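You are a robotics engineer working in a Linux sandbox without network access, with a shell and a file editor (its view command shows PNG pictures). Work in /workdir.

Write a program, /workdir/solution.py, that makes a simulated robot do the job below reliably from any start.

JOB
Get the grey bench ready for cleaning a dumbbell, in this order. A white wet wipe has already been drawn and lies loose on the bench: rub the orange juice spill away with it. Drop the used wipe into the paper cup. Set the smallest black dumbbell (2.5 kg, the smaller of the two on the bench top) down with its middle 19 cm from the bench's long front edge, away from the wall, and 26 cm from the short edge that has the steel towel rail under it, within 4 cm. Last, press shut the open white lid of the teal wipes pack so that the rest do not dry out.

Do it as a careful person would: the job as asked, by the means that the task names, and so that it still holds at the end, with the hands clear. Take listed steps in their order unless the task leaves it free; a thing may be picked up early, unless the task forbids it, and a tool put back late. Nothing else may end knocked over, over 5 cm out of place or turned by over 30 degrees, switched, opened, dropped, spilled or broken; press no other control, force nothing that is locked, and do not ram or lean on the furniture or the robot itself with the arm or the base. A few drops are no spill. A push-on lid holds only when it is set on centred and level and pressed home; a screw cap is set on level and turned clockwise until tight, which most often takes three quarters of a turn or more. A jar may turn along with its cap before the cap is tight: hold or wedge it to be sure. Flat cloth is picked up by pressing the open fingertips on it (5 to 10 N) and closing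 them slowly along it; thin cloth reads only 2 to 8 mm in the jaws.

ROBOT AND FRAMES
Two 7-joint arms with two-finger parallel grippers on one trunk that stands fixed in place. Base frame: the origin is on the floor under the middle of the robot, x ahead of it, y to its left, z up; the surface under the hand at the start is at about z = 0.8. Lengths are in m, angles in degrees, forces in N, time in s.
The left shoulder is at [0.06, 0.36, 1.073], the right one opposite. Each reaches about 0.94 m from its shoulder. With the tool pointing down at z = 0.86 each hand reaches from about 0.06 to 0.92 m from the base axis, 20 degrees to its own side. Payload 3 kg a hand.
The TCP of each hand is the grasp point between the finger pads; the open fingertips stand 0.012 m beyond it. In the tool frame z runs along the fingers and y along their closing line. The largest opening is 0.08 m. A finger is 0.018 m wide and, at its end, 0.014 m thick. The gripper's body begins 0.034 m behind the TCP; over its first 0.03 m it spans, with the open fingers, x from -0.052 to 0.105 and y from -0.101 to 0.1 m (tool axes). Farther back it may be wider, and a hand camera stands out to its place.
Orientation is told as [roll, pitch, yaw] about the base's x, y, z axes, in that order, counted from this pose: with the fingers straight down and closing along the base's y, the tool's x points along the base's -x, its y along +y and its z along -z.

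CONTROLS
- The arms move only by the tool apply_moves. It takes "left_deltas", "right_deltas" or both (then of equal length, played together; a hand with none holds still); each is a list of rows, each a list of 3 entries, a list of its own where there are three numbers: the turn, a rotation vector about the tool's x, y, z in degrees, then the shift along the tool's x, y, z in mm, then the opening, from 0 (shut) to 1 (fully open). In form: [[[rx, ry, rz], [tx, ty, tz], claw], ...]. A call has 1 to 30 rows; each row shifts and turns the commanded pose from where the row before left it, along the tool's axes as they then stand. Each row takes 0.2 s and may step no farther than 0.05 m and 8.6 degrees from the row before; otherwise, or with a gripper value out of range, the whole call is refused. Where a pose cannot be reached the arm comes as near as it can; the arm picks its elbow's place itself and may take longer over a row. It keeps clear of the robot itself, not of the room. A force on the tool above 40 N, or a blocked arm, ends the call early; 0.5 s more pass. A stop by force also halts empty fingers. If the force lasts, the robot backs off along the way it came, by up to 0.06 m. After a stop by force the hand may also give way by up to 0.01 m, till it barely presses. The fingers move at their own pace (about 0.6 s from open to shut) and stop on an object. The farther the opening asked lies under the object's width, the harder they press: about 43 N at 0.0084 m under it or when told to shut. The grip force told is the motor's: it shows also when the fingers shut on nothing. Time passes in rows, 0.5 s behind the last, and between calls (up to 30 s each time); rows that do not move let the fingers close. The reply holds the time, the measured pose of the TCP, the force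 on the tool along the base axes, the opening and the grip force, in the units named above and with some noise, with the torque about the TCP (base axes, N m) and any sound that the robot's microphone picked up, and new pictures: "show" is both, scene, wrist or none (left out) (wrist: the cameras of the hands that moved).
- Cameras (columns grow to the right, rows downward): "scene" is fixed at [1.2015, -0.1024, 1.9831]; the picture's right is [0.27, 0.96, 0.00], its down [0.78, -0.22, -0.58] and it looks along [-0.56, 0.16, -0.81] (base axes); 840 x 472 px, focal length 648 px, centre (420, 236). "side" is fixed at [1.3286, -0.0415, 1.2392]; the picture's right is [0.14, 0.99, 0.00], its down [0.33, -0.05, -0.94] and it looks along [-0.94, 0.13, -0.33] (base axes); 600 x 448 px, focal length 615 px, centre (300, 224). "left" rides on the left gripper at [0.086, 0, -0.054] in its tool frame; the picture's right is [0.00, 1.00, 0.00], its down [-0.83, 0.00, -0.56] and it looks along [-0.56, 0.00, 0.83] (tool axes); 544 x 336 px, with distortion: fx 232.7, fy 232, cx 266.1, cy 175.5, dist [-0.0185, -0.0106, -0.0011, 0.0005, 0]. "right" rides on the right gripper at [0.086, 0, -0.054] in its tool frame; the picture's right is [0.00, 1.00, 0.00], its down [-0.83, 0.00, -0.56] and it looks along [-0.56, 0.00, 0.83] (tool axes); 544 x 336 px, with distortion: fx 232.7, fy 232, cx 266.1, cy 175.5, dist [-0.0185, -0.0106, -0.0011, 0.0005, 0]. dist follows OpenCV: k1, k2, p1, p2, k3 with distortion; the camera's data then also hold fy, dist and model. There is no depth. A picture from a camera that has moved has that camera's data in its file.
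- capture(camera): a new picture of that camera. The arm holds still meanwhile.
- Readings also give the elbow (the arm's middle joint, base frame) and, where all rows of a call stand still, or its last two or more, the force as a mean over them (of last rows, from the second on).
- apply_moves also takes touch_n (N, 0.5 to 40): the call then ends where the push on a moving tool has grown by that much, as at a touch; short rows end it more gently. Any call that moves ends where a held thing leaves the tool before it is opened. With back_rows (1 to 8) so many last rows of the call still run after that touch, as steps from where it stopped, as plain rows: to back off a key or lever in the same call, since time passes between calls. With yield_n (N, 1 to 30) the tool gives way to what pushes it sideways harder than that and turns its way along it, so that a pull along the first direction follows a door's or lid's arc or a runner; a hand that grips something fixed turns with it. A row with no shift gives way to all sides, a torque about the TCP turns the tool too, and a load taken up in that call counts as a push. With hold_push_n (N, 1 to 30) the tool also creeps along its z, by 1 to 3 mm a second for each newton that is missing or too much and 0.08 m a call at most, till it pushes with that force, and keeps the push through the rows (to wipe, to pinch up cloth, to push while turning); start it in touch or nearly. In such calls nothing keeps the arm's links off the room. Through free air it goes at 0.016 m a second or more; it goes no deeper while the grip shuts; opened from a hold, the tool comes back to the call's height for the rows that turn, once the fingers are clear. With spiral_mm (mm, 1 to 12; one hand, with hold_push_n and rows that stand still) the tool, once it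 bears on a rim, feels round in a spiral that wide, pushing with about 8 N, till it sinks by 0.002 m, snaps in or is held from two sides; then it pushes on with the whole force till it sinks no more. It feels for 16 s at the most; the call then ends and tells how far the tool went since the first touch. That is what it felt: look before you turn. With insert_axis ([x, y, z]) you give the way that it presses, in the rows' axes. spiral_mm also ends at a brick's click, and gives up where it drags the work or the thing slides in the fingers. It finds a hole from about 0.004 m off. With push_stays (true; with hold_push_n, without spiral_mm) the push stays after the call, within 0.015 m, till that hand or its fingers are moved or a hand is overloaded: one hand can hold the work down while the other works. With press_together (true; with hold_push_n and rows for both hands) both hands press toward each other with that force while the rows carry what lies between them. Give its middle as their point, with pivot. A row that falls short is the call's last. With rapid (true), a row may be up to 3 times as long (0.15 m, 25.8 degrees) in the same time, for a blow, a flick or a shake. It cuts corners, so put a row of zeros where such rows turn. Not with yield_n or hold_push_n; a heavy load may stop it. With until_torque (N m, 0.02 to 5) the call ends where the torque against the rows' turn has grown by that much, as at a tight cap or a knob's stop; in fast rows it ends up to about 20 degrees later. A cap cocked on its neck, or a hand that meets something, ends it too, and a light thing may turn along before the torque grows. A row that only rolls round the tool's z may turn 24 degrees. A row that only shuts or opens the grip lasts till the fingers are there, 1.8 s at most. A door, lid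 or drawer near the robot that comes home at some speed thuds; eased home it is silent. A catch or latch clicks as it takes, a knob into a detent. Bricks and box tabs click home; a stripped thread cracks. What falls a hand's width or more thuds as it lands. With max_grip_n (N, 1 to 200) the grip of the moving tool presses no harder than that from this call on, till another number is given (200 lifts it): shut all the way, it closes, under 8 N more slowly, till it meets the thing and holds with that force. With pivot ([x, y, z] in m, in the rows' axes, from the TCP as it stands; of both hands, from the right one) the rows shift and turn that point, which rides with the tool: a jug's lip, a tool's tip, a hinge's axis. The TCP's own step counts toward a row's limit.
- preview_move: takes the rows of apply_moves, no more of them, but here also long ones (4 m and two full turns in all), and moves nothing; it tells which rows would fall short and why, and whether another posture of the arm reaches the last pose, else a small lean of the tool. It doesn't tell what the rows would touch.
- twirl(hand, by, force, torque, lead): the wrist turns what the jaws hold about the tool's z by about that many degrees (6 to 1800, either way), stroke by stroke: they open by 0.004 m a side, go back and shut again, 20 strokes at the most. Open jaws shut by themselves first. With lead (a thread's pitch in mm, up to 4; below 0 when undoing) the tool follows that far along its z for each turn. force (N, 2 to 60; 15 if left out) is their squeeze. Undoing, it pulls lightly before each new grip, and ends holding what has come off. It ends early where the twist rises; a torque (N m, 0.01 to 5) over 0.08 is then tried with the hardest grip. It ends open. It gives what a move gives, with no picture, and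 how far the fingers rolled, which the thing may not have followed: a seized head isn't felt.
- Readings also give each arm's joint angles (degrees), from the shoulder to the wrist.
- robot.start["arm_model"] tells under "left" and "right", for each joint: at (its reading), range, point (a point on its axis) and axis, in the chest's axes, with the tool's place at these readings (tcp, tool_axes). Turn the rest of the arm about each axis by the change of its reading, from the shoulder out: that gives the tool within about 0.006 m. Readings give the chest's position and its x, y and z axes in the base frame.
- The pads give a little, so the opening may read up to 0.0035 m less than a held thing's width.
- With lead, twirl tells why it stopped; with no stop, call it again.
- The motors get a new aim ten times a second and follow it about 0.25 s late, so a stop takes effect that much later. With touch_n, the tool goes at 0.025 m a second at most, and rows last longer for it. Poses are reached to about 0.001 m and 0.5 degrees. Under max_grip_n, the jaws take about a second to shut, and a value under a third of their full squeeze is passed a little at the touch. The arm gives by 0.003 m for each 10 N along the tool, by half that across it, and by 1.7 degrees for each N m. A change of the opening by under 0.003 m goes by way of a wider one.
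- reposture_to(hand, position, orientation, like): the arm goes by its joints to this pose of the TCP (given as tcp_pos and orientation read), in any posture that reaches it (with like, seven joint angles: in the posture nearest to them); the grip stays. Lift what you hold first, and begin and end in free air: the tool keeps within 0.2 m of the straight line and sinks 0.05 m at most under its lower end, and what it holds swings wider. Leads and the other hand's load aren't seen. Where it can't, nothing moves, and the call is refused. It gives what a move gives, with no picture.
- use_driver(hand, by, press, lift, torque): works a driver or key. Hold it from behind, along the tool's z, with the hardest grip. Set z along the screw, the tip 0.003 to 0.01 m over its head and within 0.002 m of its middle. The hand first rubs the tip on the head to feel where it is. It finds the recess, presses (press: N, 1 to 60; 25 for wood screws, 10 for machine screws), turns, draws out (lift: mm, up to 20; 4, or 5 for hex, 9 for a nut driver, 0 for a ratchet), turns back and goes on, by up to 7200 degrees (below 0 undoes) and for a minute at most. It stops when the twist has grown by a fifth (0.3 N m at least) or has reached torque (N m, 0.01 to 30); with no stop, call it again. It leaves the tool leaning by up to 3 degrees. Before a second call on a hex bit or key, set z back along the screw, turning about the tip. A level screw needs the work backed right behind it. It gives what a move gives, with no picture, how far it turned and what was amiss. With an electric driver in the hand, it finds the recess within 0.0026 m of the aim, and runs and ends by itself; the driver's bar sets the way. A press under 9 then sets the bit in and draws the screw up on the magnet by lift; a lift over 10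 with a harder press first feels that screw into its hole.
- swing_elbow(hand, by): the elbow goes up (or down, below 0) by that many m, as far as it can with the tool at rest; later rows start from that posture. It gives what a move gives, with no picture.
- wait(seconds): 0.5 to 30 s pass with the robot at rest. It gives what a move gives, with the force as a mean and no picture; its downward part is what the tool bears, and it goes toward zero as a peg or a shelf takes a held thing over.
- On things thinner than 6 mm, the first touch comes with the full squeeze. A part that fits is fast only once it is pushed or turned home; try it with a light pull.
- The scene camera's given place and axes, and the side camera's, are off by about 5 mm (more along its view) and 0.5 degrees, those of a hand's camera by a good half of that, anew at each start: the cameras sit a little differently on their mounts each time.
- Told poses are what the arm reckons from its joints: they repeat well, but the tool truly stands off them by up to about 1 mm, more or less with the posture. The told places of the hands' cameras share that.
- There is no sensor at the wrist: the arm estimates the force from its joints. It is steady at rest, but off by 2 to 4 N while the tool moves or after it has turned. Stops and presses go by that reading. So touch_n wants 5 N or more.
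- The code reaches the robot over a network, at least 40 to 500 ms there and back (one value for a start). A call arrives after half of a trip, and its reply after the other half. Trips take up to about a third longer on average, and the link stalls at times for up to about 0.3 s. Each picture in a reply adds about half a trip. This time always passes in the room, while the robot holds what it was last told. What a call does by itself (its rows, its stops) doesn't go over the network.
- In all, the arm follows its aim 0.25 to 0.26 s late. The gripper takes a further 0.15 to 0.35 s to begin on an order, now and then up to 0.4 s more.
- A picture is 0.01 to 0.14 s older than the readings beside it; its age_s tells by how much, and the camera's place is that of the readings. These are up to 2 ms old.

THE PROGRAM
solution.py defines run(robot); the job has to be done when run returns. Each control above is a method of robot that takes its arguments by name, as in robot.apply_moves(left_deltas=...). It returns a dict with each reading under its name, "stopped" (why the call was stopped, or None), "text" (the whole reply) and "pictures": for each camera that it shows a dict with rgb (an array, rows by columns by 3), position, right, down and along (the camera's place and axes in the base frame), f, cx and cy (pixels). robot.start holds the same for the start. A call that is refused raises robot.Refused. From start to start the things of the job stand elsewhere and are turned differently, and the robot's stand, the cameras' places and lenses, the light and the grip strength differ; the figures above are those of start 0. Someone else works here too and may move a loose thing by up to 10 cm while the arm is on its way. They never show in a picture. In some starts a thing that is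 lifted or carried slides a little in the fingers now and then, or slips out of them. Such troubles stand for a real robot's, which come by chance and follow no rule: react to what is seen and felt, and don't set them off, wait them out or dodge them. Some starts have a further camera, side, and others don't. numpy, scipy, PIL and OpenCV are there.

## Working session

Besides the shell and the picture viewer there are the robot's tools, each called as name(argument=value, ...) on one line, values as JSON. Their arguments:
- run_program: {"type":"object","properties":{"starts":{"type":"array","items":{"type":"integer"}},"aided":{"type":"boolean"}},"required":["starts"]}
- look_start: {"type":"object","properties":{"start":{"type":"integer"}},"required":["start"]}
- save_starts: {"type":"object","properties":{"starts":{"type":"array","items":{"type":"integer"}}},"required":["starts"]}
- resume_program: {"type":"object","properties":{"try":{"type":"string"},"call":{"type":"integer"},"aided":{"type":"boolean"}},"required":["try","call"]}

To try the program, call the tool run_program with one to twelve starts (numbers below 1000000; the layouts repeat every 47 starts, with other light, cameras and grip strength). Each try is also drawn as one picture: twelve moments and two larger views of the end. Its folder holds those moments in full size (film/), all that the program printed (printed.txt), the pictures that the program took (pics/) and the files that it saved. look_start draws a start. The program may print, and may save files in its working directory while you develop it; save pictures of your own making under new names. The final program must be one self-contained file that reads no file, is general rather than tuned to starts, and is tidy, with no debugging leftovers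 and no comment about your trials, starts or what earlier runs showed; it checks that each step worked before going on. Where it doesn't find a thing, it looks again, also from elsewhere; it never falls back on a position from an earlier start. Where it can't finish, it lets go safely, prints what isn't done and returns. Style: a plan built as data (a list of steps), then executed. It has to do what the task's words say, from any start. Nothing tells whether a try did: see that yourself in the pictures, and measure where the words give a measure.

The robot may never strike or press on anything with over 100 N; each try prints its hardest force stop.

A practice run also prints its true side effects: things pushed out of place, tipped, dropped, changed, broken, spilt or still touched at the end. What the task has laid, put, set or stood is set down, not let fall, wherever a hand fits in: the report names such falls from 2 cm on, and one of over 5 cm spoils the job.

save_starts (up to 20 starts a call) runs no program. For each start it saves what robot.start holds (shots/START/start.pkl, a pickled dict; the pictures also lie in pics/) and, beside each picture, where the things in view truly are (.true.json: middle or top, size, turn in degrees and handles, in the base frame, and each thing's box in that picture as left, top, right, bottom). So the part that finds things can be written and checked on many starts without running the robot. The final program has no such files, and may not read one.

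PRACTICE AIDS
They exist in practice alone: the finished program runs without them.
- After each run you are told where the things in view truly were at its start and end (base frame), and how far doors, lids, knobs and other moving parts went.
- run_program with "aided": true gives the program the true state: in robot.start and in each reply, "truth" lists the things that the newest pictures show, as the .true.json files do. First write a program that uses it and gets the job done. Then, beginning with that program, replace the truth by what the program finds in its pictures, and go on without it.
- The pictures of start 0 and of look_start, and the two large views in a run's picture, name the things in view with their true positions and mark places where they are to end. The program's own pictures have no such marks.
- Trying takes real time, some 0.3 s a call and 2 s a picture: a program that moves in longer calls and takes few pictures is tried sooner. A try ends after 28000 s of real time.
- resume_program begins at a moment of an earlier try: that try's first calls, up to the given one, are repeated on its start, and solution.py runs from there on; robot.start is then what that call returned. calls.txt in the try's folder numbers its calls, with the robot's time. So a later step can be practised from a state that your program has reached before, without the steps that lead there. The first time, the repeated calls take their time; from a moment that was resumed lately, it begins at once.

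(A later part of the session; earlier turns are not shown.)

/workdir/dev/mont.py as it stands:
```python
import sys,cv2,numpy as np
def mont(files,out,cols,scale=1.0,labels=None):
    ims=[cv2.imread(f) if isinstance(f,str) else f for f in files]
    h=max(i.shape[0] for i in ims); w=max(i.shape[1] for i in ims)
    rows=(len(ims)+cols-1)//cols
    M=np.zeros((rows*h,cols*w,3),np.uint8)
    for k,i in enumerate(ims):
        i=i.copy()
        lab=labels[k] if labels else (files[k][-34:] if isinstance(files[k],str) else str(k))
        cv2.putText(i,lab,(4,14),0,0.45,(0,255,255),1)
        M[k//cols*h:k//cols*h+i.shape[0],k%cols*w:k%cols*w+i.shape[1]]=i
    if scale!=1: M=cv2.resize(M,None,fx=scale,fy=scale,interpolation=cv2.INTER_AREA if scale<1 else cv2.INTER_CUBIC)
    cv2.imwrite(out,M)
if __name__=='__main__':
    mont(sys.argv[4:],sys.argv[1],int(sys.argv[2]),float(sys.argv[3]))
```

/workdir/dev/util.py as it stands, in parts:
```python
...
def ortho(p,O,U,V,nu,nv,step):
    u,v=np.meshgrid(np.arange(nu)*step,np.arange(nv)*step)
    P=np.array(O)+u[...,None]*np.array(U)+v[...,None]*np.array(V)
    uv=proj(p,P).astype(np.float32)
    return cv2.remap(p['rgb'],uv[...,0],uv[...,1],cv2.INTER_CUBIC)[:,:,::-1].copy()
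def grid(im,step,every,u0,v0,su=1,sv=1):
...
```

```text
truly, at the end (base frame, m): drawn wet wipe middle [0.705, 0.044, 0.812], its own corners [[0.672, 0.033, 0.811], [0.715, 0.006, 0.804], [0.737, 0.092, 0.8], [0.653, 0.071, 0.8]], 25% lying open; paper cup middle [0.631, 0.169, 0.856], turned -83.0 degrees; short two and a half kilo dumbbell middle [0.397, -0.019, 0.854], turned 158.0 degrees; cleaning bench top top [1.02, 0.19, 0.8], turned -90.0 degrees; rack wipes pack lid middle [0.44, 0.308, 0.88], turned to 120.1 degrees (shut 0.0, open 150.0); left bench drawer middle [0.597, -0.02, 0.66], slid to 0.0 (shut 0.0, open 0.36); sponge middle [0.85, 0.33, 0.816]; wet wipe middle [0.441, 0.248, 0.834], its own corners [[0.361, 0.266, 0.833], [0.361, 0.23, 0.834], [0.521, 0.23, 0.834], [0.521, 0.266, 0.833]], 40% lying open; wipes pack middle [0.44, 0.248, 0.823], turned -90.0 degrees; middle bench drawer middle [1.01, -0.02, 0.66], slid to 0.0 (shut 0.0, open 0.36); short five kilo dumbbell middle [1.08, 0.21, 0.872], turned 0.0 degrees; spray bottle trigger middle [0.88, 0.433, 1.025], turned to -0.0 degrees (shut 0.0, open 20.0)
truly, parts that move: rack wipes pack lid turns from 0 (shut) to 150 (open) degrees: 120.1 at the start, 120.1 to 120.1 on the way, 120.1 at the end; spray bottle trigger turns from 0 (shut) to 20 (open) degrees: -0 at the start, -0 to -0 on the way, -0 at the end; left bench drawer slides from 0 (shut) to 360 (open) mm: 0 at the start, 0 to 0 on the way, 0 at the end; middle bench drawer slides from 0 (shut) to 360 (open) mm: 0 at the start, 0 to 0 on the way, 0 at the end
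 0.812], 'paper cup': [0.631, 0.169, 0.856], 'short two': [0.397, -0.019, 0.854], 'rack wipe': [0.44, 0.308, 0.88], 'wipes pac': [0.44, 0.248, 0.823]}
{'stopped': None, 'text': 'every row is in reach', 'every row is in reach': '', 'truth': [{'name': 'drawn wet wipe', 'centre': [0.705, 0.044, 0.812], 'corners': [[0.734, 0.008, 0.825], [0.737, 0.092, 0.8], [0.653, 0.071, 0.8], [0.675, 0.028, 0.805]], 'top_z': 0.838, 'own_corners': [[0.672, 0.033, 0.811], [0.715, 0.006, 0.804], [0.737, 0.092, 0.8], [0.653, 0.071, 0.8]], 'lies_open': 0.25}, {'name': 'paper cup', 'centre': [0.631, 0.169, 0.856], 'size': [0.09, 0.088, 0.112], 'yaw': -83.0, 'tilt': 0, 'foot_top_z': [0.8, 0.912]}, {'name': 'short two and a half kilo dumbbell', 'centre': [0.397, -0.019, 0.854], 'size': [0.108, 0.181, 0.108], 'yaw': 158.0, 'tilt': 0, 'foot_top_z': [0.8, 0.908]}, {'name': 'cleaning bench top', 'top': [1.02, 0.19, 0.8], 'size': [0.72, 1.36], 'yaw': -90.0}, {'name': 'rack wipes pack lid', 'centre': [0.44, 0.308, 0.88], 'handles': [[0.44, 0.328, 0.917]], 'moves': 'turns', 'axis': [-1.0, 0.0, 0.0], 'pivot': [0.44, 0.285, 0.85], 'now': 120.1, 'shut_open': [0.0, 150.0]}, {'name': 'left bench drawer', 'centre': [0.597, -0.02, 0.66], 'handles': [[0.597, -0.205, 0.69]], 'moves': 'slides', 'axis': [0.0, -1.0, 0.0], 'now': 0.0, 'shut_open': [0.0, 0.36]}, {'name': 'sponge', 'centre': [0.85, 0.33, 0.816], 'corners': [[0.899, 0.352, 0.803], [0.811, 0.367, 0.803], [0.801, 0.308, 0.817], [0.889, 0.293, 0.829]], 'top_z': 0.832}, {'name': 'wet wipe', 'centre': [0.441, 0.248, 0.834], 'corners': [[0.521, 0.221, 0.833], [0.521, 0.275, 0.833], [0.361, 0.275, 0.833], [0.361, 0.221, 0.833]], 'top_z': 0.834, 'own_corners': [[0.361, 0.266, 0.833], [0.361, 0.23, 0.834], [0.521, 0.23, 0.834], [0.521, 0.266, 0.833]], 'lies_open':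 0.4}, {'name': 'wipes pack', 'centre': [0.44, 0.248, 0.823], 'size': [0.114, 0.224, 0.047], 'yaw': -90.0, 'tilt': 0, 'foot_top_z': [0.8, 0.847]}, {'name': 'middle bench drawer', 'centre': [1.01, -0.02, 0.66], 'handles': [[1.01, -0.205, 0.69]], 'moves': 'slides', 'axis': [0.0, -1.0, 0.0], 'now': 0.0, 'shut_open': [0.0, 0.36]}, {'name': 'short five kilo dumbbell', 'centre': [1.08, 0.21, 0.872], 'size': [0.132, 0.199, 0.132], 'yaw': 0.0, 'tilt': 0, 'foot_top_z': [0.806, 0.938]}, {'name': 'spray bottle trigger', 'centre': [0.88, 0.433, 1.025], 'handles': [[0.88, 0.426, 1.02]], 'moves': 'turns', 'axis': [1.0, 0.0, 0.0], 'pivot': [0.88, 0.437, 1.048], 'now': -0.0, 'shut_open': [0.0, 20.0]}]}

start 15: the program ran to its end; ended at 20 s after 9 calls; force stops 0; side effects: none; picture: runs/007_start15/film.png
truly, at the start (base frame, m): drawn wet wipe middle [0.705, -0.006, 0.812], its own corners [[0.672, -0.017, 0.811], [0.715, -0.044, 0.804], [0.737, 0.042, 0.8], [0.653, 0.021, 0.8]], 25% lying open; paper cup middle [0.825, 0.153, 0.856], turned -103.0 degrees; short two and a half kilo dumbbell middle [0.46, -0.11, 0.854], turned 2.0 degrees; cleaning bench top top [1.02, 0.14, 0.8], turned -90.0 degrees; rack wipes pack lid middle [0.44, 0.179, 0.88], turned to 120.1 degrees (shut 0.0, open 150.0); measuring jug middle [0.44, 0.445, 0.872], turned 0.0 degrees; sports drink bottle middle [0.72, 0.45, 0.917], turned 0.0 degrees; wet wipe middle [0.441, 0.119, 0.834], its own corners [[0.361, 0.137, 0.833], [0.361, 0.101, 0.834], [0.521, 0.101, 0.834], [0.52, 0.137, 0.833]], 40% lying open; wipes pack middle [0.44, 0.119, 0.823], turned -90.0 degrees; spray bottle trigger middle [0.88, 0.383, 1.025], turned to -0.0 degrees (shut 0.0, open 20.0)
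truly, at the end (base frame, m): drawn wet wipe middle [0.705, -0.006, 0.812], its own corners [[0.672, -0.017, 0.811], [0.715, -0.044, 0.804], [0.737, 0.042, 0.8], [0.653, 0.021, 0.8]], 25% lying open; paper cup middle [0.825, 0.153, 0.856], turned -103.0 degrees; short two and a half kilo dumbbell middle [0.46, -0.11, 0.854], turned 2.0 degrees; cleaning bench top top [1.02, 0.14, 0.8], turned -90.0 degrees; rack wipes pack lid middle [0.44, 0.179, 0.88], turned to 120.1 degrees (shut 0.0, open 150.0); left bench drawer middle [0.597, -0.07, 0.66], slid to 0.0 (shut 0.0, open 0.36); wet wipe middle [0.441, 0.119, 0.834], its own corners [[0.361, 0.137, 0.833], [0.361, 0.101, 0.834], [0.521, 0.101, 0.834], [0.52, 0.137, 0.833]], 40% lying open; wipes pack middle [0.44, 0.119, 0.823], turned -90.0 degrees; sponge middle [0.85, 0.28, 0.816]; middle bench drawer middle [1.01, -0.07, 0.66], slid to 0.0 (shut 0.0, open 0.36); short five kilo dumbbell middle [1.08, 0.16, 0.872], turned 0.0 degrees; spray bottle trigger middle [0.88, 0.383, 1.025], turned to -0.0 degrees (shut 0.0, open 20.0)
truly, parts that move: rack wipes pack lid turns from 0 (shut) to 150 (open) degrees: 120.1 at the start, 120.1 to 120.1 on the way, 120.1 at the end; spray bottle trigger turns from 0 (shut) to 20 (open) degrees: -0 at the start, -0 to -0 on the way, -0 at the end; left bench drawer slides from 0 (shut) to 360 (open) mm: 0 at the start, 0 to 0 on the way, 0 at the end; middle bench drawer slides from 0 (shut) to 360 (open) mm: 0 at the start, 0 to 0 on the way, 0 at the end
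 0.812], 'paper cup': [0.825, 0.153, 0.856], 'short two': [0.46, -0.11, 0.854], 'rack wipe': [0.44, 0.179, 0.88], 'wipes pac': [0.44, 0.119, 0.823]}
{'stopped': None, 'text': 'every row is in reach', 'every row is in reach': '', 'truth': [{'name': 'drawn wet wipe', 'centre': [0.705, -0.006, 0.812], 'corners': [[0.734, -0.042, 0.825], [0.737, 0.042, 0.8], [0.653, 0.021, 0.8], [0.675, -0.022, 0.805]], 'top_z': 0.838, 'own_corners': [[0.672, -0.017, 0.811], [0.715, -0.044, 0.804], [0.737, 0.042, 0.8], [0.653, 0.021, 0.8]], 'lies_open': 0.25}, {'name': 'paper cup', 'centre': [0.825, 0.153, 0.856], 'size': [0.09, 0.088, 0.112], 'yaw': -103.0, 'tilt': 0, 'foot_top_z': [0.8, 0.912]}, {'name': 'short two and a half kilo dumbbell', 'centre': [0.46, -0.11, 0.854], 'size': [0.108, 0.181, 0.108], 'yaw': 2.0, 'tilt': 0, 'foot_top_z': [0.8, 0.908]}, {'name': 'cleaning bench top', 'top': [1.02, 0.14, 0.8], 'size': [0.72, 1.36], 'yaw': -90.0}, {'name': 'rack wipes pack lid', 'centre': [0.44, 0.179, 0.88], 'handles': [[0.44, 0.199, 0.917]], 'moves': 'turns', 'axis': [-1.0, 0.0, 0.0], 'pivot': [0.44, 0.156, 0.85], 'now': 120.1, 'shut_open': [0.0, 150.0]}, {'name': 'left bench drawer', 'centre': [0.597, -0.07, 0.66], 'handles': [[0.597, -0.255, 0.69]], 'moves': 'slides', 'axis': [0.0, -1.0, 0.0], 'now': 0.0, 'shut_open': [0.0, 0.36]}, {'name': 'wet wipe', 'centre': [0.441, 0.119, 0.834], 'corners': [[0.52, 0.092, 0.833], [0.521, 0.146, 0.833], [0.361, 0.146, 0.833], [0.361, 0.092, 0.833]], 'top_z': 0.834, 'own_corners': [[0.361, 0.137, 0.833], [0.361, 0.101, 0.834], [0.521, 0.101, 0.834], [0.52, 0.137, 0.833]], 'lies_open': 0.4}, {'name': 'wipes pack', 'centre': [0.44, 0.119, 0.823], 'size': [0.114, 0.224, 0.047], 'yaw': -90.0, 'tilt': 0, 'foot_top_z': [0.8, 0.847]}, {'name': 'sponge', 'centre':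 [0.85, 0.28, 0.816], 'corners': [[0.899, 0.302, 0.803], [0.811, 0.317, 0.803], [0.801, 0.258, 0.817], [0.889, 0.243, 0.829]], 'top_z': 0.832}, {'name': 'middle bench drawer', 'centre': [1.01, -0.07, 0.66], 'handles': [[1.01, -0.255, 0.69]], 'moves': 'slides', 'axis': [0.0, -1.0, 0.0], 'now': 0.0, 'shut_open': [0.0, 0.36]}, {'name': 'short five kilo dumbbell', 'centre': [1.08, 0.16, 0.872], 'size': [0.132, 0.199, 0.132], 'yaw': 0.0, 'tilt': 0, 'foot_top_z': [0.806, 0.938]}, {'name': 'spray bottle trigger', 'centre': [0.88, 0.383, 1.025], 'handles': [[0.88, 0.376, 1.02]], 'moves': 'turns', 'axis': [1.0, 0.0, 0.0], 'pivot': [0.88, 0.387, 1.048], 'now': -0.0, 'shut_open': [0.0, 20.0]}]}

start 18: the program ran to its end; ended at 19 s after 9 calls; force stops 0; side effects: none; picture: runs/007_start18/film.png
truly, at the start (base frame, m): drawn wet wipe middle [0.705, 0.094, 0.812], its own corners [[0.672, 0.083, 0.811], [0.715, 0.056, 0.804], [0.737, 0.142, 0.8], [0.653, 0.121, 0.8]], 25% lying open; paper cup middle [0.505, 0.421, 0.856], turned 8.0 degrees; short two and a half kilo dumbbell middle [0.391, 0.032, 0.854], turned -175.0 degrees; cleaning bench top top [1.02, 0.24, 0.8], turned -90.0 degrees; rack wipes pack lid middle [0.44, 0.359, 0.88], turned to 120.1 degrees (shut 0.0, open 150.0); wet wipe middle [0.441, 0.299, 0.834], its own corners [[0.361, 0.317, 0.833], [0.361, 0.281, 0.834], [0.521, 0.281, 0.834], [0.521, 0.317, 0.833]], 43% lying open; measuring jug middle [0.44, 0.545, 0.872], turned 0.0 degrees; wipes pack middle [0.44, 0.299, 0.823], turned -90.0 degrees
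truly, at the end (base frame, m): drawn wet wipe middle [0.705, 0.094, 0.812], its own corners [[0.672, 0.083, 0.811], [0.715, 0.056, 0.804], [0.737, 0.142, 0.8], [0.653, 0.121, 0.8]], 25% lying open; paper cup middle [0.505, 0.421, 0.856], turned 8.0 degrees; short two and a half kilo dumbbell middle [0.391, 0.032, 0.854], turned -175.0 degrees; cleaning bench top top [1.02, 0.24, 0.8], turned -90.0 degrees; rack wipes pack lid middle [0.44, 0.359, 0.88], turned to 120.1 degrees (shut 0.0, open 150.0); left bench drawer middle [0.597, 0.03, 0.66], slid to 0.0 (shut 0.0, open 0.36); sponge middle [0.85, 0.38, 0.816]; wet wipe middle [0.441, 0.299, 0.834], its own corners [[0.361, 0.317, 0.833], [0.361, 0.281, 0.834], [0.521, 0.281, 0.834], [0.521, 0.317, 0.833]], 43% lying open; wipes pack middle [0.44, 0.299, 0.823], turned -90.0 degrees; middle bench drawer middle [1.01, 0.03, 0.66], slid to 0.0 (shut 0.0, open 0.36); short five kilo dumbbell middle [1.08, 0.26, 0.872], turned 0.0 degrees
truly, parts that move: rack wipes pack lid turns from 0 (shut) to 150 (open) degrees: 120.1 at the start, 120.1 to 120.1 on the way, 120.1 at the end; spray bottle trigger turns from 0 (shut) to 20 (open) degrees: -0 at the start, -0 to -0 on the way, -0 at the end; left bench drawer slides from 0 (shut) to 360 (open) mm: 0 at the start, 0 to 0 on the way, 0 at the end; middle bench drawer slides from 0 (shut) to 360 (open) mm: 0 at the start, 0 to 0 on the way, 0 at the end
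4, 0.812], 'paper cup': [0.505, 0.421, 0.856], 'short two': [0.391, 0.032, 0.854], 'rack wipe': [0.44, 0.359, 0.88], 'wipes pac': [0.44, 0.299, 0.823]}
{'stopped': None, 'text': 'every row is in reach', 'every row is in reach': '', 'truth': [{'name': 'drawn wet wipe', 'centre': [0.705, 0.094, 0.812], 'corners': [[0.734, 0.058, 0.825], [0.737, 0.142, 0.8], [0.653, 0.121, 0.8], [0.675, 0.078, 0.805]], 'top_z': 0.838, 'own_corners': [[0.672, 0.083, 0.811], [0.715, 0.056, 0.804], [0.737, 0.142, 0.8], [0.653, 0.121, 0.8]], 'lies_open': 0.25}, {'name': 'paper cup', 'centre': [0.505, 0.421, 0.856], 'size': [0.09, 0.088, 0.112], 'yaw': 8.0, 'tilt': 0, 'foot_top_z': [0.8, 0.912]}, {'name': 'short two and a half kilo dumbbell', 'centre': [0.391, 0.032, 0.854], 'size': [0.108, 0.181, 0.108], 'yaw': -175.0, 'tilt': 0, 'foot_top_z': [0.8, 0.908]}, {'name': 'cleaning bench top', 'top': [1.02, 0.24, 0.8], 'size': [0.72, 1.36], 'yaw': -90.0}, {'name': 'rack wipes pack lid', 'centre': [0.44, 0.359, 0.88], 'handles': [[0.44, 0.379, 0.917]], 'moves': 'turns', 'axis': [-1.0, 0.0, 0.0], 'pivot': [0.44, 0.336, 0.85], 'now': 120.1, 'shut_open': [0.0, 150.0]}, {'name': 'left bench drawer', 'centre': [0.597, 0.03, 0.66], 'handles': [[0.597, -0.155, 0.69]], 'moves': 'slides', 'axis': [0.0, -1.0, 0.0], 'now': 0.0, 'shut_open': [0.0, 0.36]}, {'name': 'sponge', 'centre': [0.85, 0.38, 0.816], 'corners': [[0.899, 0.402, 0.803], [0.811, 0.417, 0.803], [0.801, 0.358, 0.817], [0.889, 0.343, 0.829]], 'top_z': 0.832}, {'name': 'wet wipe', 'centre': [0.441, 0.299, 0.834], 'corners': [[0.521, 0.272, 0.833], [0.521, 0.326, 0.833], [0.361, 0.326, 0.833], [0.361, 0.272, 0.833]], 'top_z': 0.834, 'own_corners': [[0.361, 0.317, 0.833], [0.361, 0.281, 0.834], [0.521, 0.281, 0.834], [0.521, 0.317, 0.833]], 'lies_open':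 0.43}, {'name': 'wipes pack', 'centre': [0.44, 0.299, 0.823], 'size': [0.114, 0.224, 0.047], 'yaw': -90.0, 'tilt': 0, 'foot_top_z': [0.8, 0.847]}, {'name': 'middle bench drawer', 'centre': [1.01, 0.03, 0.66], 'handles': [[1.01, -0.155, 0.69]], 'moves': 'slides', 'axis': [0.0, -1.0, 0.0], 'now': 0.0, 'shut_open': [0.0, 0.36]}, {'name': 'short five kilo dumbbell', 'centre': [1.08, 0.26, 0.872], 'size': [0.132, 0.199, 0.132], 'yaw': 0.0, 'tilt': 0, 'foot_top_z': [0.806, 0.938]}, {'name': 'spray bottle trigger', 'centre': [0.88, 0.483, 1.025], 'handles': [[0.88, 0.476, 1.02]], 'moves': 'turns', 'axis': [1.0, 0.0, 0.0], 'pivot': [0.88, 0.487, 1.048], 'now': -0.0, 'shut_open': [0.0, 20.0]}]}

start 19: the program ran to its end; ended at 20 s after 9 calls; force stops 0; side effects: none; picture: runs/007_start19/film.png
truly, at the start (base frame, m): drawn wet wipe middle [0.705, -0.006, 0.812], its own corners [[0.672, -0.017, 0.811], [0.715, -0.044, 0.804], [0.737, 0.042, 0.8], [0.653, 0.021, 0.8]], 25% lying open; paper cup middle [0.77, 0.124, 0.856], turned 6.0 degrees; short two and a half kilo dumbbell middle [0.402, -0.081, 0.854], turned 105.0 degrees; cleaning bench top top [1.02, 0.14, 0.8], turned -90.0 degrees; rack wipes pack lid middle [0.44, 0.275, 0.88], turned to 120.1 degrees (shut 0.0, open 150.0); measuring jug middle [0.44, 0.445, 0.872], turned 0.0 degrees; wet wipe middle [0.441, 0.215, 0.834], its own corners [[0.361, 0.233, 0.833], [0.361, 0.197, 0.834], [0.521, 0.197, 0.834], [0.521, 0.233, 0.833]], 40% lying open; sports drink bottle middle [0.72, 0.45, 0.917], turned 0.0 degrees; wipes pack middle [0.44, 0.215, 0.823], turned -90.0 degrees; spray bottle trigger middle [0.88, 0.383, 1.025], turned to -0.0 degrees (shut 0.0, open 20.0)
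truly, at the end (base frame, m): drawn wet wipe middle [0.705, -0.006, 0.812], its own corners [[0.672, -0.017, 0.811], [0.715, -0.044, 0.804], [0.737, 0.042, 0.8], [0.653, 0.021, 0.8]], 25% lying open; paper cup middle [0.77, 0.124, 0.856], turned 6.0 degrees; short two and a half kilo dumbbell middle [0.402, -0.081, 0.854], turned 105.0 degrees; cleaning bench top top [1.02, 0.14, 0.8], turned -90.0 degrees; rack wipes pack lid middle [0.44, 0.275, 0.88], turned to 120.1 degrees (shut 0.0, open 150.0); left bench drawer middle [0.597, -0.07, 0.66], slid to 0.0 (shut 0.0, open 0.36); sponge middle [0.85, 0.28, 0.816]; wet wipe middle [0.441, 0.215, 0.834], its own corners [[0.361, 0.233, 0.833], [0.361, 0.197, 0.834], [0.521, 0.197, 0.834], [0.521, 0.233, 0.833]], 40% lying open; wipes pack middle [0.44, 0.215, 0.823], turned -90.0 degrees; middle bench drawer middle [1.01, -0.07, 0.66], slid to 0.0 (shut 0.0, open 0.36); short five kilo dumbbell middle [1.08, 0.16, 0.872], turned 0.0 degrees; spray bottle trigger middle [0.88, 0.383, 1.025], turned to -0.0 degrees (shut 0.0, open 20.0)
truly, parts that move: rack wipes pack lid turns from 0 (shut) to 150 (open) degrees: 120.1 at the start, 120.1 to 120.1 on the way, 120.1 at the end; spray bottle trigger turns from 0 (shut) to 20 (open) degrees: -0 at the start, -0 to -0 on the way, -0 at the end; left bench drawer slides from 0 (shut) to 360 (open) mm: 0 at the start, 0 to 0 on the way, 0 at the end; middle bench drawer slides from 0 (shut) to 360 (open) mm: 0 at the start, 0 to 0 on the way, 0 at the end
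812], 'paper cup': [0.77, 0.124, 0.856], 'short two': [0.402, -0.081, 0.854], 'rack wipe': [0.44, 0.275, 0.88], 'wipes pac': [0.44, 0.215, 0.823]}
{'stopped': None, 'text': 'every row is in reach', 'every row is in reach': '', 'truth': [{'name': 'drawn wet wipe', 'centre': [0.705, -0.006, 0.812], 'corners': [[0.734, -0.042, 0.825], [0.737, 0.042, 0.8], [0.653, 0.021, 0.8], [0.675, -0.022, 0.805]], 'top_z': 0.838, 'own_corners': [[0.672, -0.017, 0.811], [0.715, -0.044, 0.804], [0.737, 0.042, 0.8], [0.653, 0.021, 0.8]], 'lies_open': 0.25}, {'name': 'paper cup', 'centre': [0.77, 0.124, 0.856], 'size': [0.09, 0.088, 0.112], 'yaw': 6.0, 'tilt': 0, 'foot_top_z': [0.8, 0.912]}, {'name': 'short two and a half kilo dumbbell', 'centre': [0.402, -0.081, 0.854], 'size': [0.108, 0.181, 0.108], 'yaw': 105.0, 'tilt': 0, 'foot_top_z': [0.8, 0.908]}, {'name': 'cleaning bench top', 'top': [1.02, 0.14, 0.8], 'size': [0.72, 1.36], 'yaw': -90.0}, {'name': 'rack wipes pack lid', 'centre': [0.44, 0.275, 0.88], 'handles': [[0.44, 0.295, 0.917]], 'moves': 'turns', 'axis': [-1.0, 0.0, 0.0], 'pivot': [0.44, 0.252, 0.85], 'now': 120.1, 'shut_open': [0.0, 150.0]}, {'name': 'left bench drawer', 'centre': [0.597, -0.07, 0.66], 'handles': [[0.597, -0.255, 0.69]], 'moves': 'slides', 'axis': [0.0, -1.0, 0.0], 'now': 0.0, 'shut_open': [0.0, 0.36]}, {'name': 'sponge', 'centre': [0.85, 0.28, 0.816], 'corners': [[0.899, 0.302, 0.803], [0.811, 0.317, 0.803], [0.801, 0.258, 0.817], [0.889, 0.243, 0.829]], 'top_z': 0.832}, {'name': 'wet wipe', 'centre': [0.441, 0.215, 0.834], 'corners': [[0.521, 0.188, 0.833], [0.521, 0.242, 0.833], [0.361, 0.242, 0.833], [0.361, 0.188, 0.833]], 'top_z': 0.834, 'own_corners': [[0.361, 0.233, 0.833], [0.361, 0.197, 0.834], [0.521, 0.197, 0.834], [0.521, 0.233, 0.833]], 'lies_open':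 0.4}, {'name': 'wipes pack', 'centre': [0.44, 0.215, 0.823], 'size': [0.114, 0.224, 0.047], 'yaw': -90.0, 'tilt': 0, 'foot_top_z': [0.8, 0.847]}, {'name': 'middle bench drawer', 'centre': [1.01, -0.07, 0.66], 'handles': [[1.01, -0.255, 0.69]], 'moves': 'slides', 'axis': [0.0, -1.0, 0.0], 'now': 0.0, 'shut_open': [0.0, 0.36]}, {'name': 'short five kilo dumbbell', 'centre': [1.08, 0.16, 0.872], 'size': [0.132, 0.199, 0.132], 'yaw': 0.0, 'tilt': 0, 'foot_top_z': [0.806, 0.938]}, {'name': 'spray bottle trigger', 'centre': [0.88, 0.383, 1.025], 'handles': [[0.88, 0.376, 1.02]], 'moves': 'turns', 'axis': [1.0, 0.0, 0.0], 'pivot': [0.88, 0.387, 1.048], 'now': -0.0, 'shut_open': [0.0, 20.0]}]}

start 54: the program ran to its end; ended at 17 s after 9 calls; force stops 0; side effects: none; picture: runs/007_start54/film.png
truly, at the start (base frame, m): drawn wet wipe middle [0.755, -0.006, 0.812], its own corners [[0.722, -0.017, 0.811], [0.765, -0.044, 0.804], [0.787, 0.042, 0.8], [0.703, 0.021, 0.8]], 25% lying open; paper cup middle [0.774, 0.346, 0.856], turned 161.0 degrees; short two and a half kilo dumbbell middle [0.475, -0.142, 0.854], turned 13.0 degrees; cleaning bench top top [1.07, 0.14, 0.8], turned -90.0 degrees; rack wipes pack lid middle [0.456, 0.22, 0.88], turned to 120.1 degrees (shut 0.0, open 150.0); wet wipe middle [0.457, 0.16, 0.834], its own corners [[0.377, 0.178, 0.833], [0.377, 0.142, 0.834], [0.537, 0.142, 0.834], [0.537, 0.178, 0.833]], 40% lying open; wipes pack middle [0.456, 0.16, 0.823], turned -90.0 degrees; measuring jug middle [0.49, 0.445, 0.872], turned 0.0 degrees
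truly, at the end (base frame, m): drawn wet wipe middle [0.755, -0.006, 0.812], its own corners [[0.722, -0.017, 0.811], [0.765, -0.044, 0.804], [0.787, 0.042, 0.8], [0.703, 0.021, 0.8]], 25% lying open; paper cup middle [0.774, 0.346, 0.856], turned 161.0 degrees; short two and a half kilo dumbbell middle [0.475, -0.142, 0.854], turned 13.0 degrees; rack wipes pack lid middle [0.456, 0.22, 0.88], turned to 120.1 degrees (shut 0.0, open 150.0); left bench drawer middle [0.647, -0.07, 0.66], slid to 0.0 (shut 0.0, open 0.36); sponge middle [0.9, 0.28, 0.816]; wet wipe middle [0.457, 0.16, 0.834], its own corners [[0.377, 0.178, 0.833], [0.377, 0.142, 0.834], [0.537, 0.142, 0.834], [0.537, 0.178, 0.833]], 40% lying open; wipes pack middle [0.456, 0.16, 0.823], turned -90.0 degrees; middle bench drawer middle [1.06, -0.07, 0.66], slid to 0.0 (shut 0.0, open 0.36); short five kilo dumbbell middle [1.13, 0.16, 0.872], turned 0.0 degrees; spray bottle trigger middle [0.93, 0.383, 1.025], turned to -0.0 degrees (shut 0.0, open 20.0)
truly, parts that move: rack wipes pack lid turns from 0 (shut) to 150 (open) degrees: 120.1 at the start, 120.1 to 120.1 on the way, 120.1 at the end; spray bottle trigger turns from 0 (shut) to 20 (open) degrees: -0 at the start, -0 to -0 on the way, -0 at the end; left bench drawer slides from 0 (shut) to 360 (open) mm: 0 at the start, 0 to 0 on the way, 0 at the end; middle bench drawer slides from 0 (shut) to 360 (open) mm: 0 at the start, 0 to 0 on the way, 0 at the end
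2], 'paper cup': [0.774, 0.346, 0.856], 'short two': [0.475, -0.142, 0.854], 'rack wipe': [0.456, 0.22, 0.88], 'wipes pac': [0.456, 0.16, 0.823]}
{'stopped': None, 'text': 'every row is in reach', 'every row is in reach': '', 'truth': [{'name': 'drawn wet wipe', 'centre': [0.755, -0.006, 0.812], 'corners': [[0.784, -0.042, 0.825], [0.787, 0.042, 0.8], [0.703, 0.021, 0.8], [0.725, -0.022, 0.805]], 'top_z': 0.838, 'own_corners': [[0.722, -0.017, 0.811], [0.765, -0.044, 0.804], [0.787, 0.042, 0.8], [0.703, 0.021, 0.8]], 'lies_open': 0.25}, {'name': 'paper cup', 'centre': [0.774, 0.346, 0.856], 'size': [0.09, 0.088, 0.112], 'yaw': 161.0, 'tilt': 0, 'foot_top_z': [0.8, 0.912]}, {'name': 'short two and a half kilo dumbbell', 'centre': [0.475, -0.142, 0.854], 'size': [0.108, 0.181, 0.108], 'yaw': 13.0, 'tilt': 0, 'foot_top_z': [0.8, 0.908]}, {'name': 'cleaning bench top', 'top': [1.07, 0.14, 0.8], 'size': [0.72, 1.36], 'yaw': -90.0}, {'name': 'rack wipes pack lid', 'centre': [0.456, 0.22, 0.88], 'handles': [[0.456, 0.24, 0.917]], 'moves': 'turns', 'axis': [-1.0, 0.0, 0.0], 'pivot': [0.456, 0.197, 0.85], 'now': 120.1, 'shut_open': [0.0, 150.0]}, {'name': 'left bench drawer', 'centre': [0.647, -0.07, 0.66], 'handles': [[0.647, -0.255, 0.69]], 'moves': 'slides', 'axis': [0.0, -1.0, 0.0], 'now': 0.0, 'shut_open': [0.0, 0.36]}, {'name': 'sponge', 'centre': [0.9, 0.28, 0.816], 'corners': [[0.949, 0.301, 0.803], [0.861, 0.317, 0.803], [0.851, 0.258, 0.817], [0.939, 0.243, 0.829]], 'top_z': 0.832}, {'name': 'wet wipe', 'centre': [0.457, 0.16, 0.834], 'corners': [[0.537, 0.133, 0.833], [0.537, 0.187, 0.833], [0.377, 0.187, 0.833], [0.377, 0.133, 0.833]], 'top_z': 0.834, 'own_corners': [[0.377, 0.178, 0.833], [0.377, 0.142, 0.834], [0.537, 0.142, 0.834], [0.537, 0.178, 0.833]], 'lies_open':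 0.4}, {'name': 'wipes pack', 'centre': [0.456, 0.16, 0.823], 'size': [0.114, 0.224, 0.047], 'yaw': -90.0, 'tilt': 0, 'foot_top_z': [0.8, 0.847]}, {'name': 'middle bench drawer', 'centre': [1.06, -0.07, 0.66], 'handles': [[1.06, -0.255, 0.69]], 'moves': 'slides', 'axis': [0.0, -1.0, 0.0], 'now': 0.0, 'shut_open': [0.0, 0.36]}, {'name': 'short five kilo dumbbell', 'centre': [1.13, 0.16, 0.872], 'size': [0.132, 0.199, 0.132], 'yaw': 0.0, 'tilt': 0, 'foot_top_z': [0.806, 0.938]}, {'name': 'spray bottle trigger', 'centre': [0.93, 0.383, 1.025], 'handles': [[0.93, 0.376, 1.02]], 'moves': 'turns', 'axis': [1.0, 0.0, 0.0], 'pivot': [0.93, 0.387, 1.048], 'now': -0.0, 'shut_open': [0.0, 20.0]}]}

start 56: the program ran to its end; ended at 17 s after 9 calls; force stops 0; side effects: none; picture: runs/007_start56/film.png
truly, at the start (base frame, m): drawn wet wipe middle [0.705, -0.006, 0.812], its own corners [[0.672, -0.017, 0.811], [0.715, -0.044, 0.804], [0.737, 0.042, 0.8], [0.653, 0.021, 0.8]], 25% lying open; paper cup middle [0.828, 0.107, 0.856], turned -124.0 degrees; short two and a half kilo dumbbell middle [0.419, -0.12, 0.854], turned 142.0 degrees; rack wipes pack lid middle [0.405, 0.22, 0.88], turned to 120.1 degrees (shut 0.0, open 150.0); measuring jug middle [0.44, 0.445, 0.872], turned 0.0 degrees; sports drink bottle middle [0.72, 0.45, 0.917], turned 0.0 degrees; spray bottle trigger middle [0.88, 0.383, 1.025], turned to -0.0 degrees (shut 0.0, open 20.0); wet wipe middle [0.406, 0.16, 0.834], its own corners [[0.326, 0.178, 0.833], [0.326, 0.142, 0.834], [0.486, 0.142, 0.834], [0.486, 0.178, 0.833]], 40% lying open; wipes pack middle [0.405, 0.16, 0.823], turned -90.0 degrees; surface spray bottle middle [0.88, 0.42, 0.935], turned 90.0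 degrees
truly, at the end (base frame, m): drawn wet wipe middle [0.705, -0.006, 0.812], its own corners [[0.672, -0.017, 0.811], [0.715, -0.044, 0.804], [0.737, 0.042, 0.8], [0.653, 0.021, 0.8]], 25% lying open; paper cup middle [0.828, 0.107, 0.856], turned -124.0 degrees; short two and a half kilo dumbbell middle [0.419, -0.12, 0.854], turned 142.0 degrees; cleaning bench top top [1.02, 0.14, 0.8], turned -90.0 degrees; rack wipes pack lid middle [0.405, 0.22, 0.88], turned to 120.1 degrees (shut 0.0, open 150.0); left bench drawer middle [0.597, -0.07, 0.66], slid to 0.0 (shut 0.0, open 0.36); sponge middle [0.85, 0.28, 0.816]; wet wipe middle [0.406, 0.16, 0.834], its own corners [[0.326, 0.178, 0.833], [0.326, 0.142, 0.834], [0.486, 0.142, 0.834], [0.486, 0.178, 0.833]], 40% lying open; wipes pack middle [0.405, 0.16, 0.823], turned -90.0 degrees; middle bench drawer middle [1.01, -0.07, 0.66], slid to 0.0 (shut 0.0, open 0.36); short five kilo dumbbell middle [1.08, 0.16, 0.872], turned 0.0 degrees; spray bottle trigger middle [0.88, 0.383, 1.025], turned to -0.0 degrees (shut 0.0, open 20.0)
truly, parts that move: rack wipes pack lid turns from 0 (shut) to 150 (open) degrees: 120.1 at the start, 120.1 to 120.1 on the way, 120.1 at the end; spray bottle trigger turns from 0 (shut) to 20 (open) degrees: -0 at the start, -0 to -0 on the way, -0 at the end; left bench drawer slides from 0 (shut) to 360 (open) mm: 0 at the start, 0 to 0 on the way, 0 at the end; middle bench drawer slides from 0 (shut) to 360 (open) mm: 0 at the start, 0 to 0 on the way, 0 at the end
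, -0.006, 0.812], 'paper cup': [0.828, 0.107, 0.856], 'short two': [0.419, -0.12, 0.854], 'rack wipe': [0.405, 0.22, 0.88], 'wipes pac': [0.405, 0.16, 0.823]}
wipe low 16.9 None {'drawn wet': [0.705, -0.006, 0.812], 'paper cup': [0.828, 0.107, 0.856], 'short two': [0.419, -0.12, 0.854], 'rack wipe': [0.405, 0.22, 0.88], 'wipes pac': [0.405, 0.16, 0.823]}
{'stopped': None, 'text': 'every row is in reach', 'every row is in reach': '', 'truth': [{'name': 'drawn wet wipe', 'centre': [0.705, -0.006, 0.812], 'corners': [[0.734, -0.042, 0.825], [0.737, 0.042, 0.8], [0.653, 0.021, 0.8], [0.675, -0.022, 0.805]], 'top_z': 0.838, 'own_corners': [[0.672, -0.017, 0.811], [0.715, -0.044, 0.804], [0.737, 0.042, 0.8], [0.653, 0.021, 0.8]], 'lies_open': 0.25}, {'name': 'paper cup', 'centre': [0.828, 0.107, 0.856], 'size': [0.09, 0.088, 0.112], 'yaw': -124.0, 'tilt': 0, 'foot_top_z': [0.8, 0.912]}, {'name': 'short two and a half kilo dumbbell', 'centre': [0.419, -0.12, 0.854], 'size': [0.108, 0.181, 0.108], 'yaw': 142.0, 'tilt': 0, 'foot_top_z': [0.8, 0.908]}, {'name': 'cleaning bench top', 'top': [1.02, 0.14, 0.8], 'size': [0.72, 1.36], 'yaw': -90.0}, {'name': 'rack wipes pack lid', 'centre': [0.405, 0.22, 0.88], 'handles': [[0.405, 0.24, 0.917]], 'moves': 'turns', 'axis': [-1.0, 0.0, 0.0], 'pivot': [0.405, 0.197, 0.85], 'now': 120.1, 'shut_open': [0.0, 150.0]}, {'name': 'left bench drawer', 'centre': [0.597, -0.07, 0.66], 'handles': [[0.597, -0.255, 0.69]], 'moves': 'slides', 'axis': [0.0, -1.0, 0.0], 'now': 0.0, 'shut_open': [0.0, 0.36]}, {'name': 'sponge', 'centre': [0.85, 0.28, 0.816], 'corners': [[0.899, 0.302, 0.803], [0.811, 0.317, 0.803], [0.801, 0.258, 0.817], [0.889, 0.243, 0.829]], 'top_z': 0.832}, {'name': 'wet wipe', 'centre': [0.406, 0.16, 0.834], 'corners': [[0.486, 0.133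, 0.833], [0.486, 0.187, 0.833], [0.326, 0.187, 0.833], [0.326, 0.133, 0.833]], 'top_z': 0.834, 'own_corners': [[0.326, 0.178, 0.833], [0.326, 0.142, 0.834], [0.486, 0.142, 0.834], [0.486, 0.178, 0.833]], 'lies_open': 0.4}, {'name': 'wipes pack', 'centre': [0.405, 0.16, 0.823], 'size': [0.114, 0.224, 0.047], 'yaw': -90.0, 'tilt': 0, 'foot_top_z': [0.8, 0.847]}, {'name': 'middle bench drawer', 'centre': [1.01, -0.07, 0.66], 'handles': [[1.01, -0.255, 0.69]], 'moves': 'slides', 'axis': [0.0, -1.0, 0.0], 'now': 0.0, 'shut_open': [0.0, 0.36]}, {'name': 'short five kilo dumbbell', 'centre': [1.08, 0.16, 0.872], 'size': [0.132, 0.199, 0.132], 'yaw': 0.0, 'tilt': 0, 'foot_top_z': [0.806, 0.938]}]}
```

```bash
cd /workdir; ls runs; ls runs/$(ls runs | tail -1)
```

```text
002_start1
003_start0
004_start0
005_start0
006_start0
007_start1
007_start12
007_start15
007_start18
007_start19
007_start54
007_start56
007_start8
calls.txt
film
film.png
log.pkl
pics
printed.txt
solution.py
```

```bash
cd /workdir; grep -h "off" runs/007*/printed.txt | cut -c1-120 | head; python3 dev/mont.py view/a.png 3 1 $(ls runs/007_start8/pics/*.png | grep -v scene | grep -v side | grep -v 000_)
```

```text
(no output)
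```

View /workdir/view/a.png

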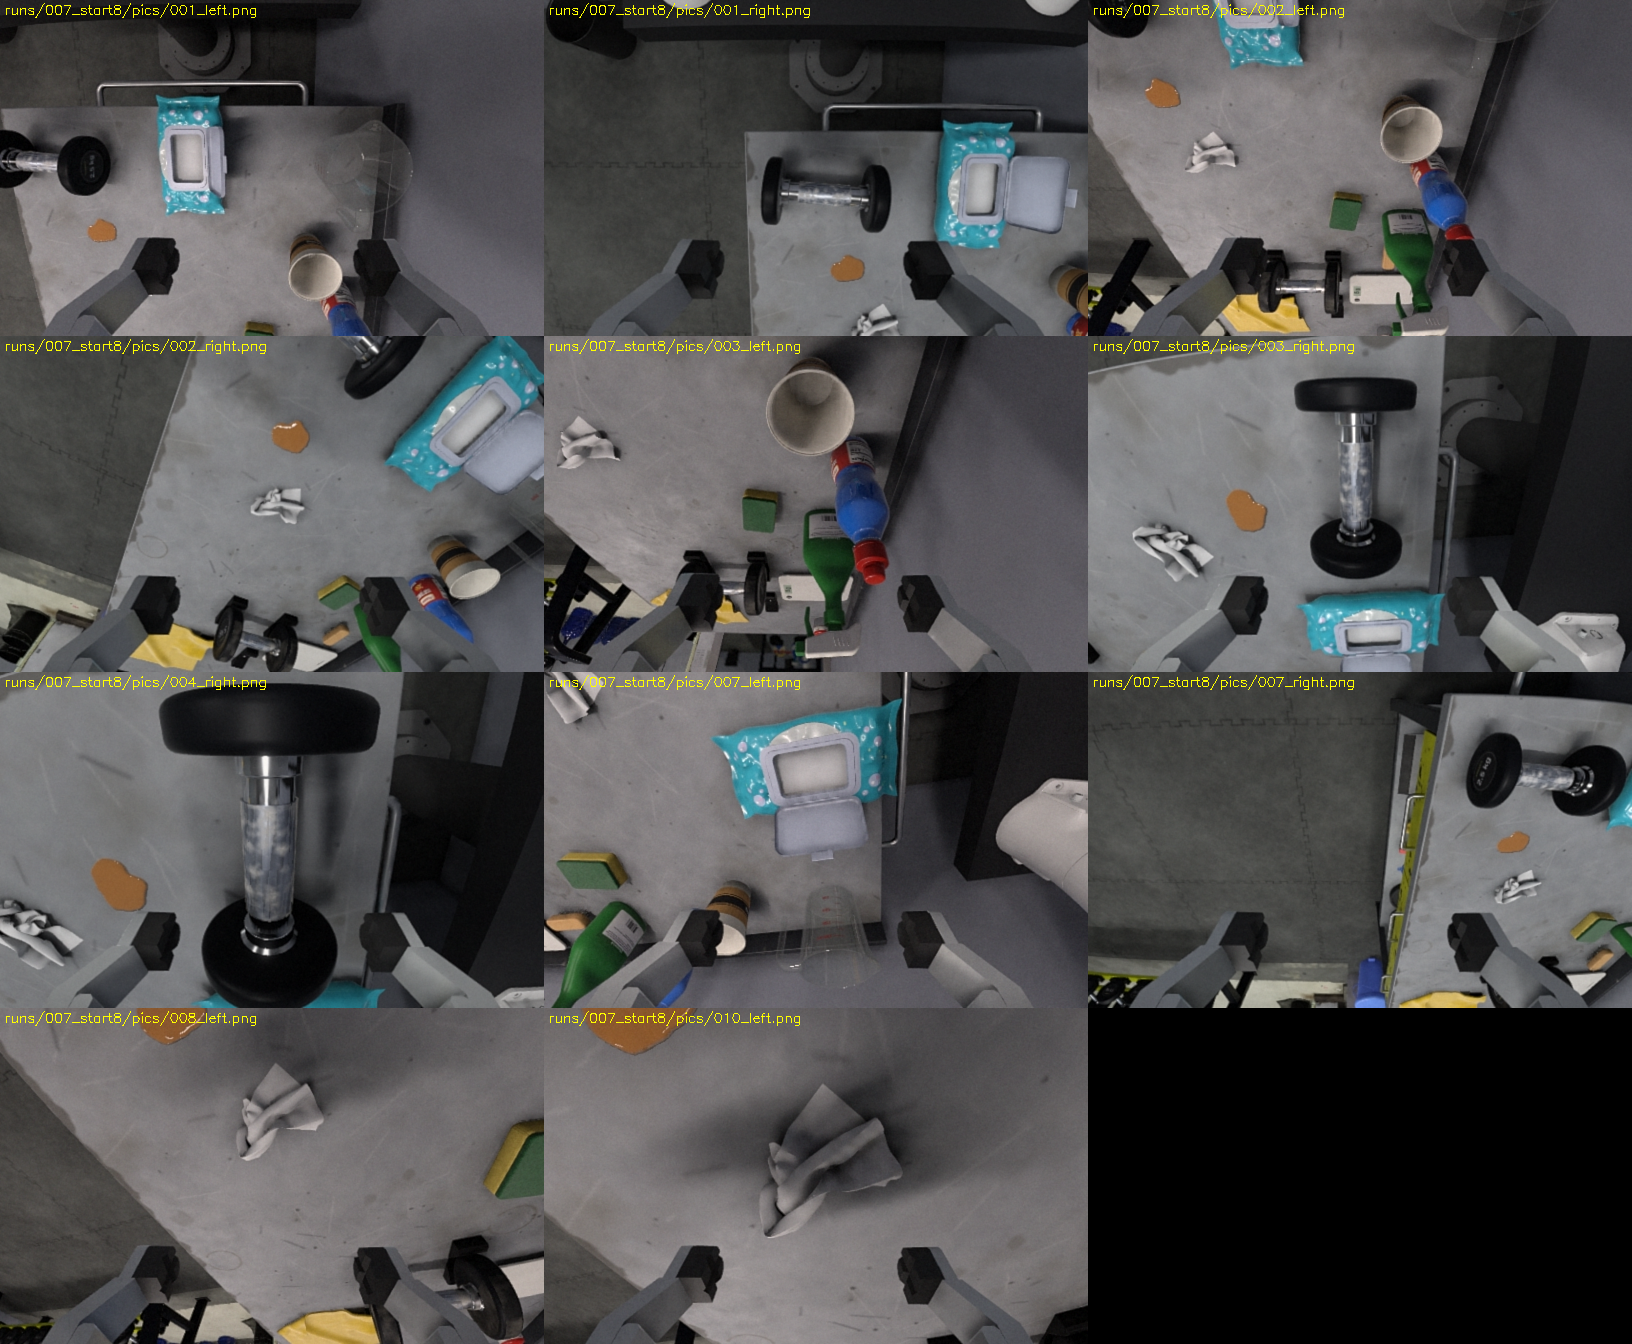

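```bash
cd /workdir; cat >> dev/util.py <<'E'
def loadlog(d):
    log=pickle.load(open(d+'/log.pkl','rb'));out=[]
    for tag,r in log:
        for p in r.get('pictures',{}).values(): p['rgb']=cv2.imdecode(p.pop('png'),1)
        out.append((tag,r))
    return out
def alltruth(log):
    T={}
    for tag,r in log:
        for t in r.get('truth',[]): T.setdefault(t['name'],t)
    return T
E
cat > dev/t2.py <<'E'
import sys; sys.path.insert(0,'dev')
from util import *; from mont import mont
log=loadlog('runs/007_start8');L=dict(log);T=alltruth(log)
ims=[];labs=[]
def add(p,c,U,V,lab,half=0.13,st=0.0005,gain=1):
    n=int(2*half/st);im=ortho(p,np.array(c)-half*np.array(U)-half*np.array(V),U,V,n,n,st);im=np.clip(im*float(gain),0,255).astype(np.uint8)
    ims.append(grid(im,st,0.02,-half,-half));labs.append(lab)
d=T['short two and a half kilo dumbbell'];a=np.radians(d['yaw']+90);ax=np.array([np.cos(a),np.sin(a),0]);sd=np.cross([0,0,1],ax)
add(L['A']['pictures']['right'],d['centre'],ax,sd,'dumbbell A',gain=1.5)
k=np.array(T['wipes pack']['centre'])
add(L['pack']['pictures']['left'],[k[0],k[1],0.851],[1,0,0],[0,-1,0],'pack .851')
add(L['pack']['pictures']['left'],[k[0],k[1],0.824],[1,0,0],[0,-1,0],'pack .824')
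pv=T['rack wipes pack lid']['pivot'];a=np.radians(120)
add(L['pack']['pictures']['left'],pv,[1,0,0],[0,np.cos(a),-np.sin(a)],'lid plane')
c=T['paper cup']['centre']
add(L['high1']['pictures']['left'],[c[0],c[1],0.912],[1,0,0],[0,-1,0],'cup')
j=T['measuring jug']['centre']
add(L['A']['pictures']['left'],[j[0],j[1],0.945],[1,0,0],[0,-1,0],'jug',gain=2)
mont(ims,'view/a.png',3,1,labs)
E
python3 dev/t2.py
```

```text
(no output)
```

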